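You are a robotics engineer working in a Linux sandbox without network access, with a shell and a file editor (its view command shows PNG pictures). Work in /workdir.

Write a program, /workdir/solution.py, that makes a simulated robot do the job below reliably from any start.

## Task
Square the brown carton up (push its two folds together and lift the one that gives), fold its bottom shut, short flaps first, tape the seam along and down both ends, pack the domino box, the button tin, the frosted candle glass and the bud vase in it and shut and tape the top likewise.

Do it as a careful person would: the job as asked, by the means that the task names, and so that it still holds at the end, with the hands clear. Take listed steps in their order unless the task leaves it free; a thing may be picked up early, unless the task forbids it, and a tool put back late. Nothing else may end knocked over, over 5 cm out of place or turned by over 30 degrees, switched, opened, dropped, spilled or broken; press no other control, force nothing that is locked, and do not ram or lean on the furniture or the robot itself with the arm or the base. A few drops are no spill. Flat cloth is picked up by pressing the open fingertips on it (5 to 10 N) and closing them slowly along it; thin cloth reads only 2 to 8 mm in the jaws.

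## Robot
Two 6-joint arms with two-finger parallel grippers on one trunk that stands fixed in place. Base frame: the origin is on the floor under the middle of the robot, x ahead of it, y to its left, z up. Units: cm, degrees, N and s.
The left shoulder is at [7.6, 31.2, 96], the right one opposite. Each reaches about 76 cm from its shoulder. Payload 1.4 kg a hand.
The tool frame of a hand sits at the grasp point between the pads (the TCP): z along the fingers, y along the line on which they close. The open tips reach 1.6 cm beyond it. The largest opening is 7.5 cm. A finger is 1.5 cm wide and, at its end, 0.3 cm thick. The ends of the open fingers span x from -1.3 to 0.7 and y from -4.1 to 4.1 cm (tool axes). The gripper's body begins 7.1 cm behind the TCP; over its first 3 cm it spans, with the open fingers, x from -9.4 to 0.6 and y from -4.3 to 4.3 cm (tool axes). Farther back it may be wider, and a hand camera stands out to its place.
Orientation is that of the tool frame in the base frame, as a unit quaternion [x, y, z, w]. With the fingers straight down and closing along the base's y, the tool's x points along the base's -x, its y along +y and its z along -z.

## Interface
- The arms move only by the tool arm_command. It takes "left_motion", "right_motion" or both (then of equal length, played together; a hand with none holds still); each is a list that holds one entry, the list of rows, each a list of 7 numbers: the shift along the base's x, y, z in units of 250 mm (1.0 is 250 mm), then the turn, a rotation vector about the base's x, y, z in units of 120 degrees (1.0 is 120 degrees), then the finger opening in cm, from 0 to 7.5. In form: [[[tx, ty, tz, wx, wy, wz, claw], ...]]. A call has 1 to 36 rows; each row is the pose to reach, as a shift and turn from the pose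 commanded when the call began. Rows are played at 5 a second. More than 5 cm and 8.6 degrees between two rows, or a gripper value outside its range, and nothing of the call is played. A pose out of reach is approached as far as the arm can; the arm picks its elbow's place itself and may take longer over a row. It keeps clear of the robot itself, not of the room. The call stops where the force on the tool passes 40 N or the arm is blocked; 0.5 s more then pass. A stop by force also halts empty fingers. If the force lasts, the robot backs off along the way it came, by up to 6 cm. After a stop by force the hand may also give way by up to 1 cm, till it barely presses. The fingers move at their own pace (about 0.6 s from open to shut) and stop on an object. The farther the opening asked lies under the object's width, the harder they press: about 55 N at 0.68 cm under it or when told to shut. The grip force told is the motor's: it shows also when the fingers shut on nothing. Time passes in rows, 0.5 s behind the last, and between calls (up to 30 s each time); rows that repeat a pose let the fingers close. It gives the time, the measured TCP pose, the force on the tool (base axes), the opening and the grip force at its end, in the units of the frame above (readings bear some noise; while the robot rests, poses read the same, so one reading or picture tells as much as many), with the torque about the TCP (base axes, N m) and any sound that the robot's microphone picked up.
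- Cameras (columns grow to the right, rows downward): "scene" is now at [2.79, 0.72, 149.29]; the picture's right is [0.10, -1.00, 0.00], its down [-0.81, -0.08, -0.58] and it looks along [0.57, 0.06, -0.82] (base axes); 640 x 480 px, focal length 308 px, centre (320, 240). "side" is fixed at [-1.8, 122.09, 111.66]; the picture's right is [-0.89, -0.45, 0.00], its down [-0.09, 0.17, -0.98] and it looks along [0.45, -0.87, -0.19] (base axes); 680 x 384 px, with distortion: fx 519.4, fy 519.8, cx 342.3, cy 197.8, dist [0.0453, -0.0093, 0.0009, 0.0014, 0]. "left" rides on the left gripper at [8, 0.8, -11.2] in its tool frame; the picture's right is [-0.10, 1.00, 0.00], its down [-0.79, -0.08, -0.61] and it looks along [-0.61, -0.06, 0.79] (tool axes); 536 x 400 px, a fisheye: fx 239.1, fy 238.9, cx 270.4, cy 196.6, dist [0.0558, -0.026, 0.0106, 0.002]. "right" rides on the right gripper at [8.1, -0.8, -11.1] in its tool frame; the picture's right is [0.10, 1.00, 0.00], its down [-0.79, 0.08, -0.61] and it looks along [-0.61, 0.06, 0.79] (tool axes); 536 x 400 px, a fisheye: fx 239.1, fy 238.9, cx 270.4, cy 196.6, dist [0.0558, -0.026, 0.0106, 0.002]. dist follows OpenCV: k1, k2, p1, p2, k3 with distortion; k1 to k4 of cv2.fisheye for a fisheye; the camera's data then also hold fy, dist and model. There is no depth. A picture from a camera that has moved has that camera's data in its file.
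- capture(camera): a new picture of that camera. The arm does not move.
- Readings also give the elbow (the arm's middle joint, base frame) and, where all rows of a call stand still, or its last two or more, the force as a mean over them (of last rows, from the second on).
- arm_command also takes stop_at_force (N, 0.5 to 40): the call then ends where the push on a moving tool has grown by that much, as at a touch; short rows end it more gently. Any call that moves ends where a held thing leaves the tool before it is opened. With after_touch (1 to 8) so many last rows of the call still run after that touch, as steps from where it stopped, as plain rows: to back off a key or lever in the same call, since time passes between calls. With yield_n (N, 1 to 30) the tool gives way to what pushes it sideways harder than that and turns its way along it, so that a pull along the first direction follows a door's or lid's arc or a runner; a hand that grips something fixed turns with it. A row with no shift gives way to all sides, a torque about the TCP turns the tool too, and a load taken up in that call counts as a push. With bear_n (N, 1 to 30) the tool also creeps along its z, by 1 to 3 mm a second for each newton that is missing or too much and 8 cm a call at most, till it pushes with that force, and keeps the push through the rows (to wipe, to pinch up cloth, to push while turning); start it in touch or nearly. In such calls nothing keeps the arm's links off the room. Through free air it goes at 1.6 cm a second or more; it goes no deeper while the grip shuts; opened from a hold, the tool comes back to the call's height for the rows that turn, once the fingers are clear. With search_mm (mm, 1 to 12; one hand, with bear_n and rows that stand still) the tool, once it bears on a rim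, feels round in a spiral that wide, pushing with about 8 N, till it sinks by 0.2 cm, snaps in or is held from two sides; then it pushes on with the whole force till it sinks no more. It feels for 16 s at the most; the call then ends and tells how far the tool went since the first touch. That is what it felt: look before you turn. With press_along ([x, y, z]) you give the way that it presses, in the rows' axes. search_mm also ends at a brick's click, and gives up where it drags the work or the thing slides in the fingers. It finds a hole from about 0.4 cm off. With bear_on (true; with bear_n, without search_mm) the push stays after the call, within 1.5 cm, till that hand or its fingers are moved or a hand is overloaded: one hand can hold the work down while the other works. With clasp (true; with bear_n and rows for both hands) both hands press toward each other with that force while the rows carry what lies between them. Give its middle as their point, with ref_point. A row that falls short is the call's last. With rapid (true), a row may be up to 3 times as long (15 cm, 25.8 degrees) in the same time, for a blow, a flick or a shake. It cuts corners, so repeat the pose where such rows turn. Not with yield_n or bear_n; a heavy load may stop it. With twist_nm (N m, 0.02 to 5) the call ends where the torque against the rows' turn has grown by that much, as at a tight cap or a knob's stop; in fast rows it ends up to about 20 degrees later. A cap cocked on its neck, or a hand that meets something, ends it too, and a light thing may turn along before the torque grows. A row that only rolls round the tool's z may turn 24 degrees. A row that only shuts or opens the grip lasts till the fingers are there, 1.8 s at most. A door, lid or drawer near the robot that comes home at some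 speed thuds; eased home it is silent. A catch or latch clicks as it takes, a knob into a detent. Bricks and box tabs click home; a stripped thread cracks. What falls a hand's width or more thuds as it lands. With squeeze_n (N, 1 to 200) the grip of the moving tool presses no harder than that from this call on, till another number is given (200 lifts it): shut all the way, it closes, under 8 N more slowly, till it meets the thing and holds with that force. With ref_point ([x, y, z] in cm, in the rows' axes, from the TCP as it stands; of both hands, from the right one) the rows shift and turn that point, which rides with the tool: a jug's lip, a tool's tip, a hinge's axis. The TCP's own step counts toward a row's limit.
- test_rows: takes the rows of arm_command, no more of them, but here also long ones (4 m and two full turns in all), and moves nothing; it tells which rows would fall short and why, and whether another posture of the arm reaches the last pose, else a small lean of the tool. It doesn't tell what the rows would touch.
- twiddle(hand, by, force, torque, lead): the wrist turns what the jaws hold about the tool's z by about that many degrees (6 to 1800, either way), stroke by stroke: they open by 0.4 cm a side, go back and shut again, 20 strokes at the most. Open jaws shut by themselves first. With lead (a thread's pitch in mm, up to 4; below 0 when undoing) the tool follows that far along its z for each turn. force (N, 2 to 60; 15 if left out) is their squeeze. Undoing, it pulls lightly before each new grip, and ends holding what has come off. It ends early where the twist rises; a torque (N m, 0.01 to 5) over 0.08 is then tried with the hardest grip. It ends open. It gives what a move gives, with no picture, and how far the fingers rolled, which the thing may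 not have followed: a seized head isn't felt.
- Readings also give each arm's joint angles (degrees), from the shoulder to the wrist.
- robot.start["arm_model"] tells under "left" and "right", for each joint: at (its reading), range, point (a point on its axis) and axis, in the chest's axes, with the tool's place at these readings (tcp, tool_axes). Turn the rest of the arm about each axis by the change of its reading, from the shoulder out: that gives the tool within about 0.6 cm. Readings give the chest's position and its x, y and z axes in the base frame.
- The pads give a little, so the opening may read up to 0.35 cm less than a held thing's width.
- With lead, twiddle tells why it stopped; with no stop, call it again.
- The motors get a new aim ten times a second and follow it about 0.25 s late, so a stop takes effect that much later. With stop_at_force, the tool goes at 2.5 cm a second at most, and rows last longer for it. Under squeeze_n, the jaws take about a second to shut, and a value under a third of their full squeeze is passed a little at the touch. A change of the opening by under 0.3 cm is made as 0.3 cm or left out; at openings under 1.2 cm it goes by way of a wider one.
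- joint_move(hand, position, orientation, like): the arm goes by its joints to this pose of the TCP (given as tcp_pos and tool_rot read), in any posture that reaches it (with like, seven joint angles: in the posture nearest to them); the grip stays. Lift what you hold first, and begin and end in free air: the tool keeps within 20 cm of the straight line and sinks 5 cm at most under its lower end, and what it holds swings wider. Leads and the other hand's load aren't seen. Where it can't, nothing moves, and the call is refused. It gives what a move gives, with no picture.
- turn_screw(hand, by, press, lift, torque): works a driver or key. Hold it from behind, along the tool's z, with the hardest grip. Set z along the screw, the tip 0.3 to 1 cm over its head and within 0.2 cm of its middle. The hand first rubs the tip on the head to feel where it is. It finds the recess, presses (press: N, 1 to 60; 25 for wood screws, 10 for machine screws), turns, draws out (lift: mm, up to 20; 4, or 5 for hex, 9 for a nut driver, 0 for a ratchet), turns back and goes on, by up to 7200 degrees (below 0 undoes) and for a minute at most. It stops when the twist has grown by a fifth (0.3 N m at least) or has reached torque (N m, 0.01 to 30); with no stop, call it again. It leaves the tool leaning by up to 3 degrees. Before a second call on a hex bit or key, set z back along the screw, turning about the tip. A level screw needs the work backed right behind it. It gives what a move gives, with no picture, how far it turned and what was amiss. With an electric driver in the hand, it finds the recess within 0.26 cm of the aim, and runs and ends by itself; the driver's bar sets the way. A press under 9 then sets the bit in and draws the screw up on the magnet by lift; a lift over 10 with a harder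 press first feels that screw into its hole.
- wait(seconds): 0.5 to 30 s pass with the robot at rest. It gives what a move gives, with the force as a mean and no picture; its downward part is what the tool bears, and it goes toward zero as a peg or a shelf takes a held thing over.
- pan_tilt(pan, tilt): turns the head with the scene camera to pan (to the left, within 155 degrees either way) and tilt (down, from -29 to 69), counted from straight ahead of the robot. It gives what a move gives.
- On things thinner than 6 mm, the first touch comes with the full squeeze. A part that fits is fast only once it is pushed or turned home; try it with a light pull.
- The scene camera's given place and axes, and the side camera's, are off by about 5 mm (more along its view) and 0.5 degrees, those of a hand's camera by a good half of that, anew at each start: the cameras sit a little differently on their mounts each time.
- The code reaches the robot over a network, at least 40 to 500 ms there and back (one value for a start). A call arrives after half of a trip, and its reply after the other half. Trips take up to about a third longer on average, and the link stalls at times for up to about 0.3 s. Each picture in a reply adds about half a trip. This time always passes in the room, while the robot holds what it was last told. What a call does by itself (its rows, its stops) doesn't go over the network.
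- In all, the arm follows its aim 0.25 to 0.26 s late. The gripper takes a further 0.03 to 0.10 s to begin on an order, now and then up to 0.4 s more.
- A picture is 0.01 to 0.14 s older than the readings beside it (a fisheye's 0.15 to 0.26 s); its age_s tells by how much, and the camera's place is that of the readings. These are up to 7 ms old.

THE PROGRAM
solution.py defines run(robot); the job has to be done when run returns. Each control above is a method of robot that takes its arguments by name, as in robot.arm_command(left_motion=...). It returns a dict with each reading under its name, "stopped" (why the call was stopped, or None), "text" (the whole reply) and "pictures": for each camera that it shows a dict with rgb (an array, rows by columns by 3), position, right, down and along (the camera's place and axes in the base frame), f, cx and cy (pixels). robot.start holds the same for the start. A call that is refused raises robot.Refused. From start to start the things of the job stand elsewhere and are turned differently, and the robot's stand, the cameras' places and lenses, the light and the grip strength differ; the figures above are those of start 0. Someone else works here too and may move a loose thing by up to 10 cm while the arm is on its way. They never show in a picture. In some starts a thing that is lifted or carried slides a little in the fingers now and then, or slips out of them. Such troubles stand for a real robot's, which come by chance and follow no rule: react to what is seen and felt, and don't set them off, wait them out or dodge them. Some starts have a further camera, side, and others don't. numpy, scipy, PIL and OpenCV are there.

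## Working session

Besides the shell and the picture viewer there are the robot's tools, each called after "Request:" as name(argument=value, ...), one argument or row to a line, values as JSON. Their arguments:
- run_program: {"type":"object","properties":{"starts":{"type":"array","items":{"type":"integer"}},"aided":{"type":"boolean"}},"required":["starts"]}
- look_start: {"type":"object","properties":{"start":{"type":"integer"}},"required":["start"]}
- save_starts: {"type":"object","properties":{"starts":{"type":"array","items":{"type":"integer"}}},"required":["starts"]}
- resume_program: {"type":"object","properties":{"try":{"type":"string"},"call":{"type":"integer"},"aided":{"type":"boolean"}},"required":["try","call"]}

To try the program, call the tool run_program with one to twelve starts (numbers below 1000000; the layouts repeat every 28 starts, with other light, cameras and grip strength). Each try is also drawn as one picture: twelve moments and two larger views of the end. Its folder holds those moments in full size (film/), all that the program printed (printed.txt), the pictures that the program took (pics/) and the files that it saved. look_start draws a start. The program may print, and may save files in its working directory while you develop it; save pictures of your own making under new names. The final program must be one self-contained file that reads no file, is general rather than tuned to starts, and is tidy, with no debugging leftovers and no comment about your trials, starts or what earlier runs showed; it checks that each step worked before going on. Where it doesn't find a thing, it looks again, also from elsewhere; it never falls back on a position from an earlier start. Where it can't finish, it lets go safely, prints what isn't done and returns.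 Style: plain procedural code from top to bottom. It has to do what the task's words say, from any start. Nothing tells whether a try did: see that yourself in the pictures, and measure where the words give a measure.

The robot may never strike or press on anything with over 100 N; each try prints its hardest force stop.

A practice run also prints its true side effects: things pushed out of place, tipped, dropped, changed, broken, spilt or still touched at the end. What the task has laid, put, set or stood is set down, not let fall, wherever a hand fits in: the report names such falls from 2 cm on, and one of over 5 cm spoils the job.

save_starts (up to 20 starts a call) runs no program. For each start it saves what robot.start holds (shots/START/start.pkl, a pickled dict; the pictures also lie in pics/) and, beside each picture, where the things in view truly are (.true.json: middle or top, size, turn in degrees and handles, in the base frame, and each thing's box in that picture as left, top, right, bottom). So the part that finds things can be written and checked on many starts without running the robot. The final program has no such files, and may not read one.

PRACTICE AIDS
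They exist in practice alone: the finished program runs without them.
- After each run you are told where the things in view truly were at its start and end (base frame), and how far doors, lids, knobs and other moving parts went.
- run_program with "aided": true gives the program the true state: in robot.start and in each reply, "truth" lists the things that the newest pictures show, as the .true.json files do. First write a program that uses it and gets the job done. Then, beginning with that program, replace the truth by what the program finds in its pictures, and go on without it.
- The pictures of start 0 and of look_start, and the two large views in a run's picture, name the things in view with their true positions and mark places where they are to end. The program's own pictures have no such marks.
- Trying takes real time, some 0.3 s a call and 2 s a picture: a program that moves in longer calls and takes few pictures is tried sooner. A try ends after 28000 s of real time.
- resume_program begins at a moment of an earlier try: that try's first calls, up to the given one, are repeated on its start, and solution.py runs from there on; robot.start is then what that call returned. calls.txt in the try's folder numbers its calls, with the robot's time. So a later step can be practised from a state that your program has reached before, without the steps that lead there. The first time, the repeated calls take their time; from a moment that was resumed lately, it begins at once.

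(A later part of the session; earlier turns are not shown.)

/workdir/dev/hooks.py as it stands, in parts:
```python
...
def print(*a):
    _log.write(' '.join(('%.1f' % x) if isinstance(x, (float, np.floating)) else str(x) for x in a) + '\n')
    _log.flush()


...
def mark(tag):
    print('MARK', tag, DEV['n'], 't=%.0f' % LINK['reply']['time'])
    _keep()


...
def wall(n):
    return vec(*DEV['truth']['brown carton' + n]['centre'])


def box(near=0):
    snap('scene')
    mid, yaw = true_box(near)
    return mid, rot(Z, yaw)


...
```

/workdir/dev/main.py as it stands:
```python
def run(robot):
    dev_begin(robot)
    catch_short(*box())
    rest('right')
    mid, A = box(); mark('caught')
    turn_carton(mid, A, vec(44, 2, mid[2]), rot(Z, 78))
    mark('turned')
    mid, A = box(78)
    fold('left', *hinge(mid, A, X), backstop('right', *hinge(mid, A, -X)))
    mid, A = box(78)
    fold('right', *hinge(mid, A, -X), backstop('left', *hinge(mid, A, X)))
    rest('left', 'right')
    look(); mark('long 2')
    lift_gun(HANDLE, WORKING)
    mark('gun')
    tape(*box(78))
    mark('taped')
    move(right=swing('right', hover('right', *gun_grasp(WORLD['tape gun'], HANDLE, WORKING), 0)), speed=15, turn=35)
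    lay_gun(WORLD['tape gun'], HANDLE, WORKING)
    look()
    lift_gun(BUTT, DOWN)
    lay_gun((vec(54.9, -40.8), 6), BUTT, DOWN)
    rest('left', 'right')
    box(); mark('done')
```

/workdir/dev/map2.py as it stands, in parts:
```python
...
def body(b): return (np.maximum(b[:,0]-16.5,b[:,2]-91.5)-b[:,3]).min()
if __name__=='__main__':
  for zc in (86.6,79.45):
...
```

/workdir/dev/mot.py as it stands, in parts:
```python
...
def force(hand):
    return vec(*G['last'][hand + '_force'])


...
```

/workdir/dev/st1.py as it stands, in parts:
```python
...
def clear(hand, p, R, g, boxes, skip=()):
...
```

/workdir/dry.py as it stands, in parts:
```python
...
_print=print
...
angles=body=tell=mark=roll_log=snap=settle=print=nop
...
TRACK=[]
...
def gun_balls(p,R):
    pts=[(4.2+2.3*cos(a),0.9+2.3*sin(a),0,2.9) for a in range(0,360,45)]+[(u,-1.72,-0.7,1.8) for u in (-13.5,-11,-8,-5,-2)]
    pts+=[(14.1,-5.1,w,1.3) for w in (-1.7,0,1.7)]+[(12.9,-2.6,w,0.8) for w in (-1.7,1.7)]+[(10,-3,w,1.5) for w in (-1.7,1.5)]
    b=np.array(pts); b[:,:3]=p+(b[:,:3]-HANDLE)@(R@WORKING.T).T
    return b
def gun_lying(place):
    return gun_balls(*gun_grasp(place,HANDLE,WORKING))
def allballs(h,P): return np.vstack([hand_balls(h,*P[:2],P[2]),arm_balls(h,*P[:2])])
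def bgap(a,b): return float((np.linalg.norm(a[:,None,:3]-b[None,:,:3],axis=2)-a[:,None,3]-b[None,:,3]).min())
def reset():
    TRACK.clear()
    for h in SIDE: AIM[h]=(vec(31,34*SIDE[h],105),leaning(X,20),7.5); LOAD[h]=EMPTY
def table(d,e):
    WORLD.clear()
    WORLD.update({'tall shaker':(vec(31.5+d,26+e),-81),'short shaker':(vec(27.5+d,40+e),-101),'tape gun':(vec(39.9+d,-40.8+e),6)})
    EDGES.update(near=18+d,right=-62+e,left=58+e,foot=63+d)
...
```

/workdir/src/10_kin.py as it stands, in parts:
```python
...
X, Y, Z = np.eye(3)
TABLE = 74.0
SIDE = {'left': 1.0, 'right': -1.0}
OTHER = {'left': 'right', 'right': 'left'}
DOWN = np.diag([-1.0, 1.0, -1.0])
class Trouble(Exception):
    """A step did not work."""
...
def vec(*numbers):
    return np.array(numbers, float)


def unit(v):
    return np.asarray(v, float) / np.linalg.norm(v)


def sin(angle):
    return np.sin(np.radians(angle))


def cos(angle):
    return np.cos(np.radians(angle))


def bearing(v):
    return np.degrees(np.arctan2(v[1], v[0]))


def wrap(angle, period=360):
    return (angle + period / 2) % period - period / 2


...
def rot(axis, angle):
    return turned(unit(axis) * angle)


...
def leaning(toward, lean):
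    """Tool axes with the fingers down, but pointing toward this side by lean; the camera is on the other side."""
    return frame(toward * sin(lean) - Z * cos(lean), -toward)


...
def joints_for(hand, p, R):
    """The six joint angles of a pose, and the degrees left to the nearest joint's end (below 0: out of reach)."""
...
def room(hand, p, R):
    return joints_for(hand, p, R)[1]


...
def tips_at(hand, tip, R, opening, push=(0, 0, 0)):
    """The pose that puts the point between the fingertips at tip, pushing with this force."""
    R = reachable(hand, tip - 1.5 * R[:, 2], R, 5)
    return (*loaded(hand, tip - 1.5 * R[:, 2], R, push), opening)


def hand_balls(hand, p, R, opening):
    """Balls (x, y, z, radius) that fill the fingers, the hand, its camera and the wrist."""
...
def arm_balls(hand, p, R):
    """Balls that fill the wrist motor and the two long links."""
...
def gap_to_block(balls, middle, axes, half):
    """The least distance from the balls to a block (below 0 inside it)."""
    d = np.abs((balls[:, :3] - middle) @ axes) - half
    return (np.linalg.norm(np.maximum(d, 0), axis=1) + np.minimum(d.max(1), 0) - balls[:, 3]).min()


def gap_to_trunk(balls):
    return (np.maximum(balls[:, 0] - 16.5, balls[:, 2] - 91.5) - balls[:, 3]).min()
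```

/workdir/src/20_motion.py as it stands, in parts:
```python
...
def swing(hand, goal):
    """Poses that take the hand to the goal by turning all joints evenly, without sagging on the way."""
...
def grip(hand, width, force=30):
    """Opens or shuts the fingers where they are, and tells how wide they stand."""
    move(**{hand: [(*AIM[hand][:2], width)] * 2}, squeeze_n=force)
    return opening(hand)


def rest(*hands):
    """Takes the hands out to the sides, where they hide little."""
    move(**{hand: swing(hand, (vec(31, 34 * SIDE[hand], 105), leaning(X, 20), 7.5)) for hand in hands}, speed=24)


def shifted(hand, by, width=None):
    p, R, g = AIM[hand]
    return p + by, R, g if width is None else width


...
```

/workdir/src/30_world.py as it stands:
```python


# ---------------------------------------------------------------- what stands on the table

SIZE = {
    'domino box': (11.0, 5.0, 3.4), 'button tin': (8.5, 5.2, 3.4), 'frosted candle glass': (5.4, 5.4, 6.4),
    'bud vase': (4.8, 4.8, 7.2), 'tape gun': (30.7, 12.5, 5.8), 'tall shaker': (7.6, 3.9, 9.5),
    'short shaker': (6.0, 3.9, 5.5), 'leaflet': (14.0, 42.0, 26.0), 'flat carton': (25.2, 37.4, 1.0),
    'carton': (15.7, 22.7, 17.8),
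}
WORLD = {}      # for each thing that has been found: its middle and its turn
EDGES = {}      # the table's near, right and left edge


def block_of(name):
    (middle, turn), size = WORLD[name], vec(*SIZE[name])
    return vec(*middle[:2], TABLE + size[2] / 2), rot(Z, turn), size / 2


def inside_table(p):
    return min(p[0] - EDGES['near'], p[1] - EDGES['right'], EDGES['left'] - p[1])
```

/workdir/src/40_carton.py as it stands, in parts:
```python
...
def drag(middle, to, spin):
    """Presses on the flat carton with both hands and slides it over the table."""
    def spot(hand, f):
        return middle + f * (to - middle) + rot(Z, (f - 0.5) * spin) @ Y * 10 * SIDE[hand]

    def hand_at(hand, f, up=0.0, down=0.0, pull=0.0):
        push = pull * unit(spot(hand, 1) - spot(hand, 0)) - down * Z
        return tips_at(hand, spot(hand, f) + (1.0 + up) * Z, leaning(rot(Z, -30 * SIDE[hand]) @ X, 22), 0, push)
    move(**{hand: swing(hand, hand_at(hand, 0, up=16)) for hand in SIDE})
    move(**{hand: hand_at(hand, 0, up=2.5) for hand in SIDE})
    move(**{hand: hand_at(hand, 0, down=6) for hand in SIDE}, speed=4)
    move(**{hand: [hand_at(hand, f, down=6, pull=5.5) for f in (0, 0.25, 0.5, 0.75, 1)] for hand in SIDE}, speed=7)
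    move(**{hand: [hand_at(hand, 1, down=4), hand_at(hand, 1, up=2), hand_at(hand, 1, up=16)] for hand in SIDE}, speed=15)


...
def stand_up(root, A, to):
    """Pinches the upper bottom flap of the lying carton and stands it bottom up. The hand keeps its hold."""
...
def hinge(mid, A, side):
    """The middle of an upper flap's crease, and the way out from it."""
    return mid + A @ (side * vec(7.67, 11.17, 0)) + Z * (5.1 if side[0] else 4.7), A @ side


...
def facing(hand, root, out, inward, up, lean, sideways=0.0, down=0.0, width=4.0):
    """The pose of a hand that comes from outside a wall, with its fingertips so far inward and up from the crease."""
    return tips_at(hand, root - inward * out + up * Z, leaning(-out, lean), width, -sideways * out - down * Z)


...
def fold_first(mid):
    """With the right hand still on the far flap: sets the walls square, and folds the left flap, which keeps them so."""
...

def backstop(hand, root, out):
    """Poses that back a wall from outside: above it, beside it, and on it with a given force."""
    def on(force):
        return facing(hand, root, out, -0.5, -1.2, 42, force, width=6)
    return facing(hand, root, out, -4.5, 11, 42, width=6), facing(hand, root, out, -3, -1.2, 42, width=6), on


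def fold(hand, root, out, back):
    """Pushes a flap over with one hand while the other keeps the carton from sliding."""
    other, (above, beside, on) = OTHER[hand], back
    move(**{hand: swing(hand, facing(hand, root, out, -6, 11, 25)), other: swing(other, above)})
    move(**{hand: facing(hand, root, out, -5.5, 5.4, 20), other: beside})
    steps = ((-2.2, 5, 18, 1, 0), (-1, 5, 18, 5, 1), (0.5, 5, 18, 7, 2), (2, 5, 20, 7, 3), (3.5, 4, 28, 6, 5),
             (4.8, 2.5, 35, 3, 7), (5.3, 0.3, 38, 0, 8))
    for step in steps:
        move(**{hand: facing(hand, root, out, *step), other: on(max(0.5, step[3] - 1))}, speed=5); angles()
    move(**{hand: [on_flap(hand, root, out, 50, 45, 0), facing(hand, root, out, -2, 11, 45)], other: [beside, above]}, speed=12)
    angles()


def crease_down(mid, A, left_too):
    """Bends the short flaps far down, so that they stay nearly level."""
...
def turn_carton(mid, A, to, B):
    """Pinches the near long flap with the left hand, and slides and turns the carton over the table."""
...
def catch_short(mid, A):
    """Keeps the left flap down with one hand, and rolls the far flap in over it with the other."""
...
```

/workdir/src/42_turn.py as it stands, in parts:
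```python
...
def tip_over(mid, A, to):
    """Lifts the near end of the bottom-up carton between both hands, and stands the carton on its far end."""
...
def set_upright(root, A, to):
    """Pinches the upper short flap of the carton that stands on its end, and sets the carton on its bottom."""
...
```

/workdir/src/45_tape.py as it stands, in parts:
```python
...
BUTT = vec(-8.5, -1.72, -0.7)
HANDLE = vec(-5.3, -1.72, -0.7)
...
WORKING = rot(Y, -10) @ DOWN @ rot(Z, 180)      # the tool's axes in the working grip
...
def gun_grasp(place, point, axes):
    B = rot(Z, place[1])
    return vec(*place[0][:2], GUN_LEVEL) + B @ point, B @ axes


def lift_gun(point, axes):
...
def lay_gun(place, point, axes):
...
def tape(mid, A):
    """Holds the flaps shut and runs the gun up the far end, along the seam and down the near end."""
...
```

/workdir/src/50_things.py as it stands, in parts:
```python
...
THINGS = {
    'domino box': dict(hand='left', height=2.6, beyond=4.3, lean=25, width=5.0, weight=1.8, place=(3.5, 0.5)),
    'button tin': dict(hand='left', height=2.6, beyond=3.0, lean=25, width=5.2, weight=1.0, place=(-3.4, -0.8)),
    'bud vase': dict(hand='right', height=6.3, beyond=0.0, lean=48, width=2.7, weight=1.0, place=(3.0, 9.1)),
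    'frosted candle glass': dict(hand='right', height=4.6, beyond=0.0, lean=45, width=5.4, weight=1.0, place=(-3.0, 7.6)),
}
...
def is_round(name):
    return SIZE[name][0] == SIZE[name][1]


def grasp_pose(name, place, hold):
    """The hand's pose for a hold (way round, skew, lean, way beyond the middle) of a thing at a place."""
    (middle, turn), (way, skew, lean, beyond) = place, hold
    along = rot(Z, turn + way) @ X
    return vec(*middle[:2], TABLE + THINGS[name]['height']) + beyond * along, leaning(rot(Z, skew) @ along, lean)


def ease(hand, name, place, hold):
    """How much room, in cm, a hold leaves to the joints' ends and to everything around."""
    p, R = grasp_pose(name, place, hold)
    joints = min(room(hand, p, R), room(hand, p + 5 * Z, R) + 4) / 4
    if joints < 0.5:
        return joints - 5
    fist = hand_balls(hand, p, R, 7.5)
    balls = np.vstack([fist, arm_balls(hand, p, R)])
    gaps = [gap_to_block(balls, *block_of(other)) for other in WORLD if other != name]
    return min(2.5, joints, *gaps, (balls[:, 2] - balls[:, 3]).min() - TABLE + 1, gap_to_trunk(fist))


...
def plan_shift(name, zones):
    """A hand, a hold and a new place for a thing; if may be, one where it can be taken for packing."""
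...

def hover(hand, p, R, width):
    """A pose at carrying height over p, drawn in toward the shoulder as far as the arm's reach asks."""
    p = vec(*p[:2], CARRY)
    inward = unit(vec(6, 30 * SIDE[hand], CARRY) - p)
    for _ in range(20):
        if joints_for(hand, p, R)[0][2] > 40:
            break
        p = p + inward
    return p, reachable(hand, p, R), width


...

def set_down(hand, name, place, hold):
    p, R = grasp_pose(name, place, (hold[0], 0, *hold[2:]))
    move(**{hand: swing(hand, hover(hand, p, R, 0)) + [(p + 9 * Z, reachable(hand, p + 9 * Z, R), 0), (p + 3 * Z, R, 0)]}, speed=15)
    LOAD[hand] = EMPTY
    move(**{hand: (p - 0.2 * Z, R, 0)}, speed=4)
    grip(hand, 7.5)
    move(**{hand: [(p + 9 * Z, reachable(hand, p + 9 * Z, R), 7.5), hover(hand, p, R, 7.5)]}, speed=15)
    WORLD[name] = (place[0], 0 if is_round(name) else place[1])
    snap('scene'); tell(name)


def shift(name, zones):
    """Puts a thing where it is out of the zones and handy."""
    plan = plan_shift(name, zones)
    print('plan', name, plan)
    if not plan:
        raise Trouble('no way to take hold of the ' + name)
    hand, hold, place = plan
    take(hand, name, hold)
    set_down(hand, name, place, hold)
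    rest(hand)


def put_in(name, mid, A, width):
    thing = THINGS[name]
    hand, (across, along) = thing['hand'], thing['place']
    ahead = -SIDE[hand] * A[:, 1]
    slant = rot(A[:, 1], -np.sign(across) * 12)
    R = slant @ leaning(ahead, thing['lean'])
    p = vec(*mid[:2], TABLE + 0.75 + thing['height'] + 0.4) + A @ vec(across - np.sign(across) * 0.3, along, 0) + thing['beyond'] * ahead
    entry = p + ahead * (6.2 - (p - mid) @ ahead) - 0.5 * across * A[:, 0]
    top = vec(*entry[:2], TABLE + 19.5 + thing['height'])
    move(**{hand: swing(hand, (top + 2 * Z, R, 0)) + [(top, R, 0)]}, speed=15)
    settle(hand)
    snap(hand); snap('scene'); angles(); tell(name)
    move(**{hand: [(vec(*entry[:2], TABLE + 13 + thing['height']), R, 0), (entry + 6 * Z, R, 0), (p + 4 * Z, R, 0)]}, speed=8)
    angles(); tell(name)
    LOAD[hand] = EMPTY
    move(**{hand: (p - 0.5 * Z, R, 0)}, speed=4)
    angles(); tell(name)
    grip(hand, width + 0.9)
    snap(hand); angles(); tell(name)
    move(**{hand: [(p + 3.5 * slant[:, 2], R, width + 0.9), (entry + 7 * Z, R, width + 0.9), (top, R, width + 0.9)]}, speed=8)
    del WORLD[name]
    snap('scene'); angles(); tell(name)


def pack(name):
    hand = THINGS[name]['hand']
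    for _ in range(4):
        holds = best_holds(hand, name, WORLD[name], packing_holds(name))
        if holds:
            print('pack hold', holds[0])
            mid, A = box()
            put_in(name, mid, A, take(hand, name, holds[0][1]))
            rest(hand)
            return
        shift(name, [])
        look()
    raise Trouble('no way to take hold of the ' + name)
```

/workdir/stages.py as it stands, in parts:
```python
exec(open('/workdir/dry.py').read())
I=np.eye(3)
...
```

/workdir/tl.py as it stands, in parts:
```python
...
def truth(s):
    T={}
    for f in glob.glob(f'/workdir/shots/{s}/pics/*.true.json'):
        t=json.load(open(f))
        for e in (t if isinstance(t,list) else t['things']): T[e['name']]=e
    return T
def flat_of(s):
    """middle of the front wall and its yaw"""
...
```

View /workdir/v/a.png

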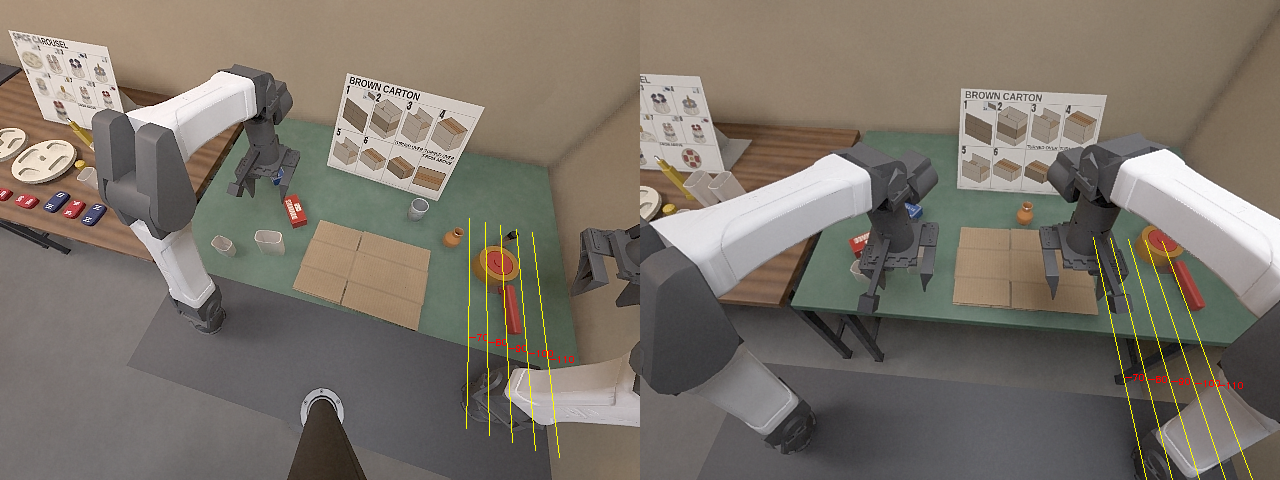

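```bash
cd /workdir && python - <<'E'
import re
def sub(f,a,b,n=1):
    s=open(f).read(); assert a in s,(f,a); open(f,'w').write(s.replace(a,b) if n==0 else s.replace(a,b,n))
sub('src/20_motion.py',"(vec(31, 34 * SIDE[hand], 105), leaning(X, 20), 7.5)","(vec(30, 42 * SIDE[hand], 106), leaning(X, 20), 7.5)")
sub('src/40_carton.py','''def backstop(hand, root, out):
    """Poses that back a wall from outside: above it, beside it, and on it with a given force."""
    def on(force):
        return facing(hand, root, out, -0.5, -1.2, 42, force, width=6)
    return facing(hand, root, out, -4.5, 11, 42, width=6), facing(hand, root, out, -3, -1.2, 42, width=6), on


def fold(hand, root, out, back):
    """Pushes a flap over with one hand while the other keeps the carton from sliding."""
    other, (above, beside, on) = OTHER[hand], back
''','''def fold(hand, mid, A, side, lean=42):
    """Pushes a flap over with one hand while the other, at this lean, backs the opposite wall."""
    other, (root, out), wall = OTHER[hand], hinge(mid, A, side), hinge(mid, A, -side)
    above, beside = facing(other, *wall, -4.5, 11, lean, width=6), facing(other, *wall, -3, -1.2, lean, width=6)
''')
sub('src/40_carton.py',"other: on(max(0.5, step[3] - 1))}, speed=5); angles()","other: facing(other, *wall, -0.5, -1.2, lean, max(0.5, step[3] - 1), width=6)}, speed=5); angles()")
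sub('src/30_world.py',"EDGES = {}      # the table's near, right and left edge\n","""EDGES = {}      # the table's near, right and left edge
CARTON = {}     # how the carton was last seen

# How the carton's axes (across, along, toward the end being worked on) lie in each of its stances.
LYING = np.column_stack([Z, Y, -X])
STANDING = np.eye(3)
ON_END = np.column_stack([-Y, Z, -X])
FLAT = 88.7     # the shear of the flat carton
""")
E
cat > src/60_job.py <<'E'


# ---------------------------------------------------------------- the job

def choose_places():
    """Where the carton is to be for each kind of work: within both arms' reach, on the table, clear of the shakers."""
    beside, flat = WORLD['tall shaker'][0][1], CARTON['mid']
    nearest = EDGES['near']
    taping = min(2.0, beside - 20)
    return dict(flat=vec(np.clip(flat[0], max(43.5, nearest + 11.5), max(45.0, min(49.0, nearest + 29))),
                         np.clip(flat[1], beside - 37, beside - 35), TABLE),
                folding=vec(max(42.0, nearest + 9.5), min(-3.5, beside - 24)),
                taping=vec(max(nearest + 13, 6 + np.sqrt(49 ** 2 - (taping + 30) ** 2)), taping), taping_turn=76 + taping)


def work_zones(places, flat):
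    """Blocks on the table that the carton and the hands are going to sweep."""
    middle = (places['folding'] + places['taping']) / 2
    zones = [(vec(middle[0] + 1, middle[1] - 1, TABLE), np.eye(3), vec(12, 16, 5))]
    if flat:
        start, turn, goal = vec(*CARTON['mid'][:2], TABLE), CARTON['turn'], places['flat']
        zones += [(start + f * (goal - start), rot(Z, (1 - f) * turn), vec(12.6, 18.7, 5)) for f in np.arange(1, 7) / 6]
        zones += [(goal + 3.5 * X, np.eye(3), vec(8, 29, 5))]
    return zones


def park_gun():
    """Lays the tape gun aside, turned so that it can be taken in the working grip."""
    butt = gun_grasp(WORLD['tape gun'], BUTT, DOWN)[0] + vec(1, -12, 0)
    turn = bearing(butt - vec(6, -30, 0)) + 78
    lift_gun(BUTT, DOWN)
    lay_gun((butt - rot(Z, turn) @ BUTT, turn), BUTT, DOWN)
    rest('right')


def make_room(places):
    zones = work_zones(places, True)
    for _ in range(7):
        look()
        in_the_way = [name for name in THINGS if min(gap_to_block(footprint(name), *zone) for zone in zones) < 1]
        if not in_the_way:
            return
        if not any(shift(name, zones) for name in in_the_way + [name for name in THINGS if name not in in_the_way]):
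            break
    raise Trouble('there is no room for the carton')


def place_flat(goal):
    for _ in range(6):
        mid, _ = see_carton()
        off, turn = goal[:2] - mid[:2], wrap(CARTON['turn'])
        if -2.5 < off[0] < 1.5 and abs(off[1]) < 1.5 and abs(turn) < 6:
            return
        part = min(1.0, 38 / max(abs(turn), 1))
        to = vec(*(mid[:2] + part * off), TABLE)
        drag(vec(*mid[:2], TABLE), to, -part * turn)
        rest('left', 'right')
        CARTON.update(mid=to, turn=turn * (1 - part))
    raise Trouble('the flat carton would not slide into place')


def open_carton(places):
    for widths in ((0.4, 1.3), (0.4, 1.55), (0.4, 1.0), (0.0, 1.3), (0.7, 1.3)):
        place_flat(places['flat'])
        mid, A = see_carton(fresh=False)
        gave = square_up(vec(*mid[:2], TABLE), A, widths)
        rest('left', 'right')
        if gave:
            CARTON.update(mid=mid - 1.5 * A[:, 1], shear=-13.0)
            return
    raise Trouble('the carton would not open')


def shut_bottom(places):
    """Stands the carton bottom up and folds its flaps, the short ones first."""
    mid, A = see_carton()
    stand_up(mid + A @ (7.67 * LYING @ rot(Z, CARTON['shear']) @ X - 5.1 * X), A, places['folding'])
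    mid = vec(*places['folding'], TABLE + 12.6)
    fold_first(mid)
    grip('right', 4)
    move(right=[shifted('right', vec(0, -5, 6))], speed=12)
    rest('left', 'right')
    mid, A = see_carton(stance=STANDING, mid=mid, turn=0.0, shear=0.0, flaps=[0, 0, 60, 0])
    fold('right', mid, A, -Y, 30)
    crease_down(mid, A, True)
    rest('left', 'right')
    CARTON.update(flaps=[0, 0, 87, 87])
    fold_long_flaps(places, ('right', 'left'))


def shut_top(places):
    mid, A = see_carton()
    fold('left', mid, A, Y)
    fold('right', mid, A, -Y, 30)
    crease_down(mid, A, False)
    rest('left', 'right')
    catch_short(*see_carton(flaps=[0, 0, 55, 86]))
    rest('left', 'right')
    CARTON.update(flaps=[28, 0, 86, 86])
    fold_long_flaps(places, ('left', 'right'))


def fold_long_flaps(places, hands):
    mid, A = see_carton()
    to = vec(*places['taping'], mid[2])
    turn_carton(mid, A, to, rot(Z, places['taping_turn']))
    rest('left')
    CARTON.update(mid=to, turn=places['taping_turn'])
    for hand in hands:
        fold(hand, *see_carton(), SIDE[hand] * X)
        rest('left', 'right')
        CARTON['flaps'][hand == 'right'] = 49


def tape_up():
    mid, A = see_carton()
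    look()
    lift_gun(HANDLE, WORKING)
    tape(mid, A)
    move(right=swing('right', hover('right', *gun_grasp(WORLD['tape gun'], HANDLE, WORKING), 0)), speed=15, turn=35)
    lay_gun(WORLD['tape gun'], HANDLE, WORKING)
    rest('left', 'right')
    CARTON.update(flaps=[90, 90, 90, 90])


def turn_over(places):
    mid, A = see_carton()
    to = places['folding'] + vec(2, 2.5)
    tip_over(mid, A, to)
    rest('left', 'right')
    mid, A = see_carton(stance=ON_END, shut=True, mid=to + vec(0, 0), turn=CARTON['turn'] - 90, flaps=[0, 0, 0, 0])
    set_upright(mid + 11.17 * Z - 4.7 * A[:, 0], A, places['folding'] + X[:2])
    rest('right')
    see_carton(stance=STANDING, mid=places['folding'] + X[:2], turn=0.0)


def run(robot):
    dev_begin(robot)
    rest('left', 'right')
    call('pan_tilt', pan=0, tilt=55)
    look()
    find_flat()
    home, places = WORLD['tape gun'], choose_places()
    print(places)
    park_gun(); mark('parked')
    make_room(places); mark('room')
    open_carton(places); mark('open')
    del WORLD['flat carton']
    shut_bottom(places); mark('bottom')
    tape_up(); mark('taped')
    turn_over(places); mark('upright')
    for name in THINGS:
        pack(name, work_zones(places, False)); mark(name)
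    shut_top(places); mark('top')
    tape_up(); mark('taped')
    look()
    lift_gun(BUTT, DOWN)
    lay_gun(home, BUTT, DOWN)
    rest('right')
    see_carton(); mark('done')
E
python - <<'E'
def sub(f,a,b,n=1):
    s=open(f).read(); assert a in s,(f,a); open(f,'w').write(s.replace(a,b) if n==0 else s.replace(a,b,n))
f='/workdir/src/50_things.py'
sub(f,'''    """Puts a thing where it is out of the zones and handy."""
    plan = plan_shift(name, zones)
    print('plan', name, plan)
    if not plan:
        raise Trouble('no way to take hold of the ' + name)
    hand, hold, place = plan
    take(hand, name, hold)
    set_down(hand, name, place, hold)
    rest(hand)
''','''    """Puts a thing where it is out of the zones and handy. Tells whether there was a way to take hold of it."""
    plan = plan_shift(name, zones)
    print('plan', name, plan)
    if plan:
        hand, hold, place = plan
        take(hand, name, hold)
        set_down(hand, name, place, hold)
        rest(hand)
    return bool(plan)


def draw_nearer(name):
    """Presses on a flat thing that is too far away to be gripped, and draws it toward the hand's shoulder."""
    hand = THINGS[name]['hand']
    top = vec(*WORLD[name][0][:2], TABLE + SIZE[name][2])
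    out = unit(top - vec(6, 30 * SIDE[hand], top[2]))

    def on(back, up, down=0.0):
        return tips_at(hand, top - back * out + up * Z, leaning(out, 56), 0, -down * Z - 0.4 * down * out * (back > 0))
    move(**{hand: swing(hand, hover(hand, *on(6, 0))) + [on(4, 5), on(0, 2)]})
    move(**{hand: on(0, 0, 4)}, speed=3)
    move(**{hand: [on(1, 0, 4), on(9, 0, 4)]}, speed=5)
    move(**{hand: [on(9, 2), on(11, 8)]}, speed=10)
    WORLD[name] = (top - 9 * out, WORLD[name][1])
    rest(hand)
''')
sub(f,'''def pack(name):
    hand = THINGS[name]['hand']
    for _ in range(4):
        holds''','''def pack(name, zones):
    hand = THINGS[name]['hand']
    for _ in range(5):
        mid, A = see_carton()
        look()
        holds''')
sub(f,'''            mid, A = box()
''','')
sub(f,'''        shift(name, [])
        look()
''','''        if not shift(name, zones) and not is_round(name):
            draw_nearer(name)
''')
sub(f,'''def grasp_pose(''','''def footprint(name):
    """Balls that cover a thing's foot."""
    (middle, axes, half) = block_of(name)
    return np.array([(*(middle + f * (half[0] - half[1] + 0.6) * axes[:, 0])[:2], TABLE, half[1]) for f in (-1, 0, 1)])


def grasp_pose(''')
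E
cat > dryjob.py <<'E'
exec(open('/workdir/dry.py').read())
import time
OUT=[]
def dev_begin(r): pass
def call(*a,**k): pass
def look(): pass
def find_flat(): pass
def see_carton(fresh=True,**k):
    CARTON.update(k); st=CARTON['stance']
    z=TABLE+(0.4 if abs(CARTON['shear'])>80 else 7.6 if st is LYING else 11.35 if st is ON_END else 5.2 if CARTON['shut'] else 12.6)
    CARTON['mid']=vec(*CARTON['mid'][:2],z)
    if abs(CARTON['shear'])>80: WORLD['flat carton']=(CARTON['mid'],CARTON['turn'])
    elif st is STANDING and CARTON['shut']: WORLD['carton']=(CARTON['mid'],CARTON['turn'])
    return CARTON['mid'],rot(Z,CARTON['turn'])
_sq=square_up
def square_up(*a): _sq(*a); return True
CUR=[None]
def wrapf(n):
    f=globals()[n]
    def g(*a,**k):
        OUT.append(n[:2]+':'+[x for x in a if isinstance(x,str) and x in THINGS][0][:4] if n in('set_down','draw_nearer') else 'drag')
        return f(*a,**k)
    globals()[n]=g
for n in ('set_down','draw_nearer','drag'): wrapf(n)
_take=take
def take(hand,name,hold):
    CUR[0]=name; return _take(hand,name,hold)
_move=move
def move(*a,**k):
    n=len(TRACK); r=_move(*a,**k)
    fs=inspect.stack(0)
    for i in range(n,len(TRACK)):
        t=list(TRACK[i]); t[0]=[f.function for f in fs[1:6]]; t[5]=[fs[1].lineno]; t.append(CUR[0]); TRACK[i]=t
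    return r
def audit():
    o={}
    def put(k,v,t):
        k=(k,[f for f in t[0] if f not in('go','squeeze','grip')][0])
        if v<o.get(k,(99,))[0]: o[k]=(v,t[5][0])
    for t in TRACK[::1]:
        tag,A,dev,W,held,line,cur=t
        B={h:allballs(h,A[h]) for h in SIDE}
        gunwork=any(f in tag for f in('lift_gun','lay_gun','tape')) or held
        if held and 'tape' in tag: B['right']=np.vstack([B['right'],gun_balls(*A['right'][:2])])
        b=np.vstack(list(B.values())); low=b[b[:,2]-b[:,3]<96]
        if dev>9: put('dev',-dev,t)
        if min(room(h,*A[h][:2]) for h in SIDE)<1: put('room',min(room(h,*A[h][:2]) for h in SIDE),t)
        if len(low):
          for n,(m,yw) in W.items():
            if n=='flat carton' or n==cur and any(f in tag for f in('take','set_down','put_in')) or 'draw_nearer' in tag and 'tin' in n: continue
            if n=='carton' and not any(f in tag for f in('pack',)) or n=='carton' and 'put_in' in tag: continue
            if n=='tape gun':
                if not gunwork: put(n,bgap(low,gun_lying((m,yw))),t)
            elif n=='leaflet': put(n,(((EDGES['foot']-low[:,0])*cos(30)+(low[:,2]-74)*sin(30))-low[:,3]+9*(abs(low[:,1]-m[1])>24)).min(),t)
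            else: put(n,gap_to_block(low,vec(*m[:2],TABLE+SIZE[n][2]/2),rot(Z,yw),vec(*SIZE[n])/2),t)
        if np.linalg.norm(A['left'][0]-A['right'][0])<45: put('arms',bgap(B['left'],B['right'])+0.9,t)
        put('trunk',min(gap_to_trunk(hand_balls(h,*A[h])) for h in SIDE)+1.2,t)
    return ['%s/%s@%d %.1f'%(k[0][:9],k[1],l,v) for k,(v,l) in o.items() if v<1.5]
def setup(s):
    T=truth(s); c,yaw=flat_of(s)
    sh=T.get('tall shaker',{}).get('centre') or list(vec(*T['short shaker']['centre'])+(4,-14,0))
    d,e=round((sh[0]-31.5)/5)*5,round((sh[1]-26)/5)*5
    table(d,e); reset(); OUT.clear()
    WORLD['leaflet']=(vec(63+d+8,-2+e),0)
    for n in THINGS: WORLD[n]=(vec(*T[n]['centre']),0 if is_round(n) else T[n]['yaw'])
    A=rot(Z,yaw+90)
    CARTON.clear(); CARTON.update(mid=c-7.5*A[:,1],turn=yaw+90,shear=-FLAT,stance=LYING,shut=False,flaps=[0,0,0,0]); see_carton()
    return d,e
if __name__=='__main__':
  for s in map(int,sys.argv[1:]):
    de=setup(s); t=time.time()
    try: run(None); r='ok'
    except Trouble as x: r=str(x)
    _print(s,de,r,'%.0fs'%(time.time()-t),*OUT,'|',', '.join(audit()),flush=True)
E
(./py dryjob.py 0 1 2 3 > /tmp/o1 2>&1 &  ./py dryjob.py 7 8 14 > /tmp/o2 2>&1; wait); cat /tmp/o1 /tmp/o2 | cut -c1-600; cat py
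```

```text
0 (15, -5) ok 4s se:bud  se:fros drag se:butt | arms/fold_first@469 1.3, dev/tape@650 -12.0, trunk/tip_over@550 1.1, dev/put_in@870 -18.0
1 (0, 0) ok 5s se:domi se:bud  se:fros drag | tall shak/tip_over@550 1.0, trunk/tip_over@550 -1.4, dev/put_in@870 -16.5
2 (15, 0) ok 4s drag se:domi se:butt se:fros | arms/fold_first@469 1.3, trunk/tip_over@550 1.3, dev/put_in@870 -18.0
3 (0, 0) ok 5s se:domi se:bud  se:fros drag | tall shak/tip_over@550 1.0, trunk/tip_over@550 -1.4, dev/put_in@880 -16.5
7 (15, -10) ok 3s se:fros drag dr:butt dr:butt | dev/lay_gun@611 -10.5, dev/square_up@411 -10.5, arms/fold_first@469 1.2, dev/tape@650 -16.5, dev/tip_over@550 -12.0, dev/put_in@870 -25.5, tall shak/draw_nearer@855 -2.5, carton/draw_nearer@856 1.1, dev/lift_gun@596 -10.5
8 (15, -5) ok 4s se:fros drag dr:butt dr:butt se:butt | tall shak/take@812 0.9, arms/fold_first@469 1.3, dev/tape@650 -12.0, trunk/tip_over@550 1.1, carton/take@809 0.8, carton/rest@304 0.4, tall shak/draw_nearer@855 -0.3, carton/draw_nearer@855 -0.8, dev/put_in@870 -18.0
14 (10, 0) ok 4s se:butt se:bud  se:fros drag drag drag | trunk/tip_over@550 -1.4, dev/put_in@870 -16.5
#!/bin/bash
cd /workdir; PYTHONPATH=$PYTHONPATH:/workdir exec python "$@"
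```

```bash
cd /workdir
cat > /tmp/d3.py <<'E'
__name__='x'
exec(open('/workdir/dryjob.py').read())
for s in (1,7):
    setup(s)
    try: run(None)
    except Trouble as x: _print(x)
    last=None
    for t in TRACK:
        tag,A,dev,W,held,line,cur=t
        if 'tip_over' in tag and s==1:
            g=[gap_to_trunk(hand_balls(h,*A[h])) for h in SIDE]
            sh=gap_to_block(allballs('left',A['left']),*block_of('tall shaker'))
            if min(g)<0.5 or sh<2: _print('tip',line,np.array(g),'%.1f'%sh,A['left'][0],A['right'][0])
        if 'put_in' in tag and dev>9 and (cur,line)!=last:
            last=(cur,line); h=THINGS[cur]['hand']; _print(s,cur,line,'%.0f'%dev,A[h][0],joints_for(h,*A[h][:2])[0])
E
./py /tmp/d3.py; grep -A12 "MARK.*gun down\|#16[5-9] " runs/092_start30/log.txt | grep "#16[5-8]" | cut -c1-170 | sort -u
```

```text
tip [550] [ 4.6 -1.9] 8.5 [32.4 13.8 94.6] [28.5 -4.4 94.6]
tip [550] [ 4.8 -2.6] 6.2 [32.2 13.7 92.4] [28.4 -4.2 92.4]
tip [550] [ 4.5 -2.3] 4.6 [32.  13.6 90.2] [28.3 -4.1 90.2]
tip [550] [ 4.7 -1.9] 3.3 [31.9 13.4 87.9] [28.2 -3.9 87.9]
tip [550] [5.6 0.1] 2.1 [33.4 12.6 87.8] [30.  -3.7 87.8]
tip [550] [6.4 0.6] 1.0 [35.  11.7 87.8] [31.8 -3.6 87.8]
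tip [550] [6.2 0.3] 1.4 [34.8 10.7 87.8] [32.  -2.5 87.8]
tip [550] [6.2 0.3] 1.4 [34.8 10.7 87.8] [32.  -2.5 87.8]
tip [550] [6.7 2. ] 1.6 [34.9 10.5 89.4] [32.1 -2.7 89.4]
1 button tin [870] 17 [41.6 -9.7 96.1] [ 39.4  55.9  31.2  72.6  51.1 -42.4]
1 button tin [880] 9 [41.6 -9.7 91.6] [ 41.1  60.4  30.8  72.4  57.1 -42.5]
7 domino box [870] 10 [ 45.  -14.2  96.1] [ 47.1  54.7  33.7  56.8  75.3 -39.8]
7 domino box [880] 10 [ 45.  -14.2  96.1] [ 47.1  54.7  33.7  56.8  75.3 -39.8]
7 button tin [870] 16 [ 40.4 -12.5  96.8] [ 42.   56.1  30.6  68.8  50.4 -38.3]
7 button tin [873] 13 [ 42.1 -14.2  91.2] [ 42.   61.7  33.1  59.8  49.8 -38. ]
7 button tin [880] 13 [ 42.1 -14.2  84.8] [ 43.3  69.3  30.4  59.6  54.6 -38.8]
#165 t=302 | L [ 34.1  10.9 101.5] e[-0.1 -0.1  0.2] r[-0.  0.  0.] F[ 0. -1. -1.] g5.95 | R [ 32.4  -8.6 101.8] e[-0.2  0.   0.4] r[-0. -0.  0.] F[ 2.  3. -2.] g6.02  
#166 t=303 | L [32.1 10.7 85.5] e[-1.3  0.6 -2.5] r[3. 6. 0.] F[0. 0. 4.] g5.95 | R [31.1 -7.9 85.7] e[-0.8 -0.4 -2.3] r[-3.  5.  0.] F[-5. -5.  8.] g6.02  
#167 t=306 | L [36.5  7.3 88.3] e[ 0.7  1.  -0.3] r[1. 0. 3.] F[ 1. -4. -1.] g5.98 | R [35.4 -5.2 87.9] e[ 0.4 -1.1 -1.2] r[-2.  2. -3.] F[-2.  1.  2.] g6.05  
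#168 t=308 | L [36.9  7.2 93.7] e[ 1.   1.2 -0.2] r[ 1. -1.  4.] F[-1. -5. -1.] g5.98 | R [36.  -5.4 93.8] e[ 0.9 -1.3 -0.7] r[-2. -0. -4.] F[-3.  3.  1.] g6.05  
```

```bash
cd /workdir && python - <<'E'
def sub(f,a,b,n=1):
    s=open(f).read(); assert a in s,(f,a); open(f,'w').write(s.replace(a,b) if n==0 else s.replace(a,b,n))
f='src/50_things.py'
s=open(f).read()
i=s.index('def ease('); j=s.index('def hover(')
s=s[:i]+'''def around(name, later=False):
    """The blocks that stand around a thing: now, or later when its turn to be packed has come."""
    gone = ['carton'] + list(THINGS)[:list(THINGS).index(name)] if later else []
    blocks = [block_of(other) for other in WORLD if other not in gone + [name]]
    return blocks + [(vec(*PLACES['packing'], TABLE), np.eye(3), vec(9, 12.5, 18))] * later


def ease(hand, p, R, blocks, width=7.5):
    """How much room, in cm, a pose leaves to the joints' ends and to everything around."""
    joints = min(room(hand, p, R), room(hand, p + 5 * Z, R) + 4) / 4
    if joints < 0.5:
        return joints - 5
    fist = hand_balls(hand, p, R, width)
    balls = np.vstack([fist, arm_balls(hand, p, R)])
    gaps = [gap_to_block(balls, *block) for block in blocks]
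    return min(2.5, joints, *gaps, (balls[:, 2] - balls[:, 3]).min() - TABLE + 1, gap_to_trunk(fist))


def best_holds(hand, name, holds, later=False):
    """The holds that will do, with their worth, the best first."""
    blocks = around(name, later)
    rated = [(ease(hand, *grasp_pose(name, WORLD[name], hold), blocks), hold) for hold in holds]
    return sorted(((gap - abs(hold[1]) / 15 - abs(hold[2] - 35) / 100 - abs(hold[3]) / 20, hold)
                   for gap, hold in rated if gap > 1), reverse=True)


def packing_holds(name, later=False):
    thing = THINGS[name]
    turns = itertools.product(range(-90, 91, 10), [0]) if is_round(name) else itertools.product((0, 180), (0, -12, 12))
    return best_holds(thing['hand'], name, [(way, skew, thing['lean'], thing['beyond']) for way, skew in turns], later)


def any_holds(hand, name):
    end = SIZE[name][0] / 2 - 2
    if is_round(name):
        return best_holds(hand, name, itertools.product(range(-90, 91, 15), [0], (20, 35, 45, 52, 60), [0]))
    return best_holds(hand, name, itertools.product((0, 180), (0, -12, 12, -22, 22), (0, 15, 30, 42, 52), (0, -end, end)))


def free_spots(name, zones):
    """Spots on the table that are clear of the zones and of all else, with their distance from the nearest."""
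    blocks = zones + around(name)
    spots = []
    for x, y in itertools.product(np.arange(28, 70, 3.0), np.arange(-56, 57, 3.0)):
        ball = vec(x, y, TABLE + 0.5, SIZE[name][0] / 2)[None]
        gap = min(*(gap_to_block(ball, *block) for block in blocks), inside_table(ball[0]) - ball[0, 3] - 2)
        if gap > 2 and min(np.hypot(x - 6, y - 30), np.hypot(x - 6, y + 30)) < 63:
            spots.append((min(gap, 6), vec(x, y)))
    return spots


def plan_shift(name, zones):
    """A hand, a hold and a new place for a thing; if may be, one where it can be taken for packing."""
    thing, plans = THINGS[name], []
    spots, now, later = free_spots(name, zones), around(name), around(name, True)
    for hand in SIDE:
        holds = any_holds(hand, name)
        for (worth, hold), (gap, spot) in itertools.product(holds[:1] + holds[1:9:3], spots):
            outward = bearing(spot - vec(6, 30 * SIDE[thing['hand']]))
            for swivel in (0, -25, 25):
                place = (spot, outward + swivel - hold[0])
                there = ease(hand, *grasp_pose(name, place, (hold[0], 0, *hold[2:])), now)
                if there > 1.2:
                    handy = ease(thing['hand'], *grasp_pose(name, place, (hold[0], 0, thing['lean'], thing['beyond'])), later)
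                    far = np.linalg.norm(spot - WORLD[name][0][:2])
                    worth_all = worth + there + np.clip(handy, -8, 2) + 3 * (handy > 1.5) + gap / 3 - far / 40 - abs(swivel) / 100
                    plans.append((worth_all, hand, hold, place))
    return max(plans, key=lambda plan: plan[0])[1:] if plans else None


'''+s[j:]
i=s.index('def draw_nearer('); j=s.index('def put_in(')
s=s[:i]+'''def draw_nearer(name):
    """Presses on a flat thing that is too far away to be gripped, and draws it toward a shoulder."""
    top, blocks = vec(*WORLD[name][0][:2], TABLE + SIZE[name][2]), around(name)
    plans = []
    for hand, lean, roll in itertools.product(SIDE, (35, 45, 55), (-90, 0, 90)):
        out = unit(top - vec(6, 30 * SIDE[hand], top[2]))
        R = leaning(out, lean) @ rot(Z, roll)
        free = [far for far in range(1, 9)
                if min(gap_to_block(footprint(name) - vec(*(far * out), 0), *block) for block in blocks) < 0.8]
        far = min(free + [9]) - 1
        gap = min(ease(hand, top - back * out - 1.5 * R[:, 2], R, blocks, 0) for back in (0, far))
        if gap > 1 and far > 1:
            plans.append((gap + far - lean / 50, hand, out, R, far))
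    if not plans:
        return False
    _, hand, out, R, far = max(plans, key=lambda plan: plan[0])

    def on(back, up, down=0.0):
        return tips_at(hand, top - back * out + up * Z, R, 0, -down * Z - 0.4 * down * out * (back > 0))
    move(**{hand: swing(hand, hover(hand, *on(6, 0))) + [on(2, 6), on(0, 2)]})
    move(**{hand: on(0, 0, 4)}, speed=3)
    move(**{hand: [on(1, 0, 4), on(far, 0, 4)]}, speed=5)
    move(**{hand: [on(far, 2), on(far, 8), hover(hand, *on(far, 8))]}, speed=10)
    WORLD[name] = (top - far * out, WORLD[name][1])
    rest(hand)
    return True


def make_handy(name, zones, later=False):
    """Moves a thing till it can be taken for packing, and gives the holds for that."""
    for _ in range(4):
        look()
        holds = packing_holds(name, later)
        if holds or not (shift(name, zones) or not is_round(name) and draw_nearer(name)):
            return holds
    return []


'''+s[j:]
i=s.index('def pack(')
s=s[:i]+'''def pack(name, zones):
    hand = THINGS[name]['hand']
    mid, A = see_carton()
    holds = make_handy(name, zones)
    if not holds:
        raise Trouble('no way to take hold of the ' + name)
    print('pack hold', holds[0])
    put_in(name, mid, A, take(hand, name, holds[0][1]))
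    rest(hand)
'''
open(f,'w').write(s)
sub('src/30_world.py',"CARTON = {} ","PLACES = {}     # where the carton is to be for each kind of work\nCARTON = {} ")
sub('src/30_world.py',"""'leaflet': (14.0, 42.0, 26.0), 'flat carton': (25.2, 37.4, 1.0),
    'carton': (15.7, 22.7, 17.8),
""","""'leaflet': (14.0, 42.0, 26.0),
""")
f='src/60_job.py'
s=open(f).read()
i=s.index('def choose_places'); j=s.index('def park_gun')
s=s[:i]+'''def choose_places():
    """Places for the work on the carton: within both arms' reach, on the table, and clear of the shakers."""
    beside, flat, nearest = WORLD['tall shaker'][0][1], CARTON['mid'], EDGES['near']
    folding = vec(max(42.0, nearest + 9.5), min(-3.5, beside - 21))
    PLACES.update(flat=vec(np.clip(flat[0], max(43.5, nearest + 11.5), np.clip(nearest + 28, 45, 48)),
                           np.clip(flat[1], beside - 37, beside - 35), TABLE), folding=folding, packing=vec(max(43.0, folding[0]), folding[1]))
    for end, least, across in (('bottom', 46.0, min(0.0, beside - 20)), ('top', nearest + 13, min(2.0, beside - 20))):
        PLACES[end] = (vec(max(least, 6 + np.sqrt(49 ** 2 - (across + 30) ** 2)), across), 76 + across)


def work_zones(flat):
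    """Blocks on the table that the carton and the hands are going to sweep."""
    zones = [(vec(45.5, PLACES['folding'][1] + 1, TABLE), np.eye(3), vec(13, 15, 5))]
    if flat:
        start, turn, goal = vec(*CARTON['mid'][:2], TABLE), CARTON['turn'], PLACES['flat']
        zones += [(start + f * (goal - start), rot(Z, (1 - f) * turn), vec(12.6, 18.7, 5)) for f in np.arange(1, 7) / 6]
        zones += [(goal + 3.5 * X, np.eye(3), vec(8, 29, 5))]
    return zones


'''+s[j:]
s=s.replace("work_zones(places, ","work_zones(").replace("(places, (","((").replace("(places, hands)","(hands)").replace("(places)","()").replace("places[","PLACES[")
s=s.replace("home, places = WORLD['tape gun'], choose_places()\n    print()","home = WORLD['tape gun']\n    choose_places(); print(PLACES)")
s=s.replace("    open_carton(); mark('open')\n    del WORLD['flat carton']\n","    place_flat()\n    for name in THINGS:\n        make_handy(name, work_zones(True), later=True)\n    mark('handy')\n    open_carton(); mark('open')\n")
s=s.replace("def place_flat(goal):\n","def place_flat():\n    goal = PLACES['flat']\n").replace("place_flat(PLACES['flat'])","place_flat()")
s=s.replace("""    to = vec(*PLACES['taping'], mid[2])
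    turn_carton(mid, A, to, rot(Z, PLACES['taping_turn']))
    rest('left')
    CARTON.update(mid=to, turn=PLACES['taping_turn'])""","""    to, turn = PLACES['top' if CARTON['shut'] else 'bottom']
    turn_carton(mid, A, vec(*to, mid[2]), rot(Z, turn))
    rest('left')
    CARTON.update(mid=to, turn=turn)""")
s=s.replace("PLACES['folding'] + X[:2]","PLACES['packing']")
open(f,'w').write(s)
sub('src/30_world.py',"""def block_of(name):
    (middle, turn), size = WORLD[name], vec(*SIZE[name])
""","""def block_of(name):
    (middle, turn), size = WORLD[name], vec(*SIZE[name])
""")
sub('dryjob.py',"""    if abs(CARTON['shear'])>80: WORLD['flat carton']=(CARTON['mid'],CARTON['turn'])
    elif st is STANDING and CARTON['shut']: WORLD['carton']=(CARTON['mid'],CARTON['turn'])
""","""    WORLD['carton']=(CARTON['mid'],CARTON['turn']); SIZE['carton']=(25.2,37.4,1.0) if abs(CARTON['shear'])>80 else (15.7,22.7,17.8)
""")
sub('dryjob.py',"if n=='flat carton' or n==cur","if n==cur")
sub('dryjob.py',"if dev>9:","if dev>12 and 'put_in' not in tag or dev>19:")
E
(./py dryjob.py $(seq 0 13) > /tmp/o1 2>&1 &  ./py dryjob.py $(seq 14 27) > /tmp/o2 2>&1; wait); cat /tmp/o1 /tmp/o2 | sed 's/arms.fold_first@[0-9]* 1\.[23]//' | cut -c1-330
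```

```text
0 (15, -5) ok 3s se:bud  se:fros drag se:butt | , trunk/tip_over@550 0.9
1 (0, 0) ok 4s se:domi se:bud  se:fros drag | tall shak/tip_over@550 -0.8, trunk/tip_over@550 0.9
2 (15, 0) ok 3s drag se:domi se:butt se:fros | , trunk/tip_over@550 0.9
3 (0, 0) ok 4s se:domi se:bud  se:fros drag | tall shak/tip_over@550 -0.8, trunk/tip_over@550 0.9
4 (0, 0) ok 5s se:butt se:bud  se:fros drag se:domi | tall shak/tip_over@550 -0.8, trunk/tip_over@550 0.9
5 (10, 0) ok 3s se:domi se:bud  drag | trunk/tip_over@550 0.9, carton/take@814 0.8
6 (15, 0) ok 4s drag se:domi se:butt se:fros | tape gun/square_up@395 0.6, , trunk/tip_over@550 0.9
7 (15, -10) ok 4s se:fros drag dr:butt se:butt se:bud  | , dev/tape@650 -16.5, dev/put_in@897 -19.5
8 (15, -5) no way to take hold of the button tin 2s se:fros drag dr:butt dr:butt dr:butt | , trunk/tip_over@550 0.9
9 (10, 0) ok 4s se:bud  drag se:domi se:butt | trunk/tip_over@550 0.9
10 (15, -5) no way to take hold of the button tin 3s se:fros drag se:domi dr:butt dr:butt se:bud  dr:butt | , trunk/tip_over@550 0.9
11 (10, 0) ok 5s se:bud  drag se:domi dr:butt dr:butt se:butt se:butt | trunk/tip_over@550 0.9, carton/take@814 -0.6
12 (15, -5) ok 3s se:butt drag se:domi | , trunk/tip_over@550 0.9
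13 (15, -5) ok 3s drag se:domi se:butt se:fros | , dev/tape@650 -12.0, trunk/tip_over@550 0.9
14 (10, 0) ok 4s se:butt se:bud  se:fros drag drag drag | trunk/tip_over@550 0.9
15 (5, 0) ok 5s se:butt se:bud  se:fros drag | trunk/tip_over@550 0.9
16 (5, 0) ok 4s se:butt se:bud  se:fros drag | trunk/tip_over@550 0.9
17 (0, 0) ok 4s se:bud  se:fros drag | tall shak/tip_over@550 -0.8, trunk/tip_over@550 0.9
18 (10, 0) no way to take hold of the domino box 3s se:bud  se:fros drag dr:domi dr:domi | trunk/tip_over@550 0.9
19 (15, -10) ok 2s drag se:butt | , dev/tape@650 -16.5, button ti/take@298 1.1, dev/put_in@897 -19.5
20 (15, -10) no way to take hold of the button tin 2s drag dr:butt se:fros dr:butt | tape gun/square_up@395 1.4, dev/square_up@411 -13.5, , dev/tape@650 -16.5
21 (0, 0) ok 6s se:domi se:butt se:bud  se:fros drag | tall shak/take@817 1.4, tall shak/tip_over@550 -0.8, trunk/tip_over@550 0.9
22 (0, 0) ok 5s se:butt se:bud  se:fros drag | tall shak/tip_over@550 -0.8, trunk/tip_over@550 0.9
23 (0, 0) there is no room for the carton 10s se:bud  se:domi se:domi se:domi se:domi se:domi se:domi | 
24 (0, 0) ok 4s se:fros drag se:domi | tall shak/tip_over@550 -0.8, trunk/tip_over@550 0.9
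25 (15, -5) ok 3s se:bud  se:fros drag se:domi | , trunk/tip_over@550 0.9
26 (10, 0) ok 4s se:fros drag se:domi se:butt | trunk/tip_over@550 0.9
27 (10, 0) ok 4s se:bud  drag se:domi se:butt se:fros | trunk/tip_over@550 0.9
```

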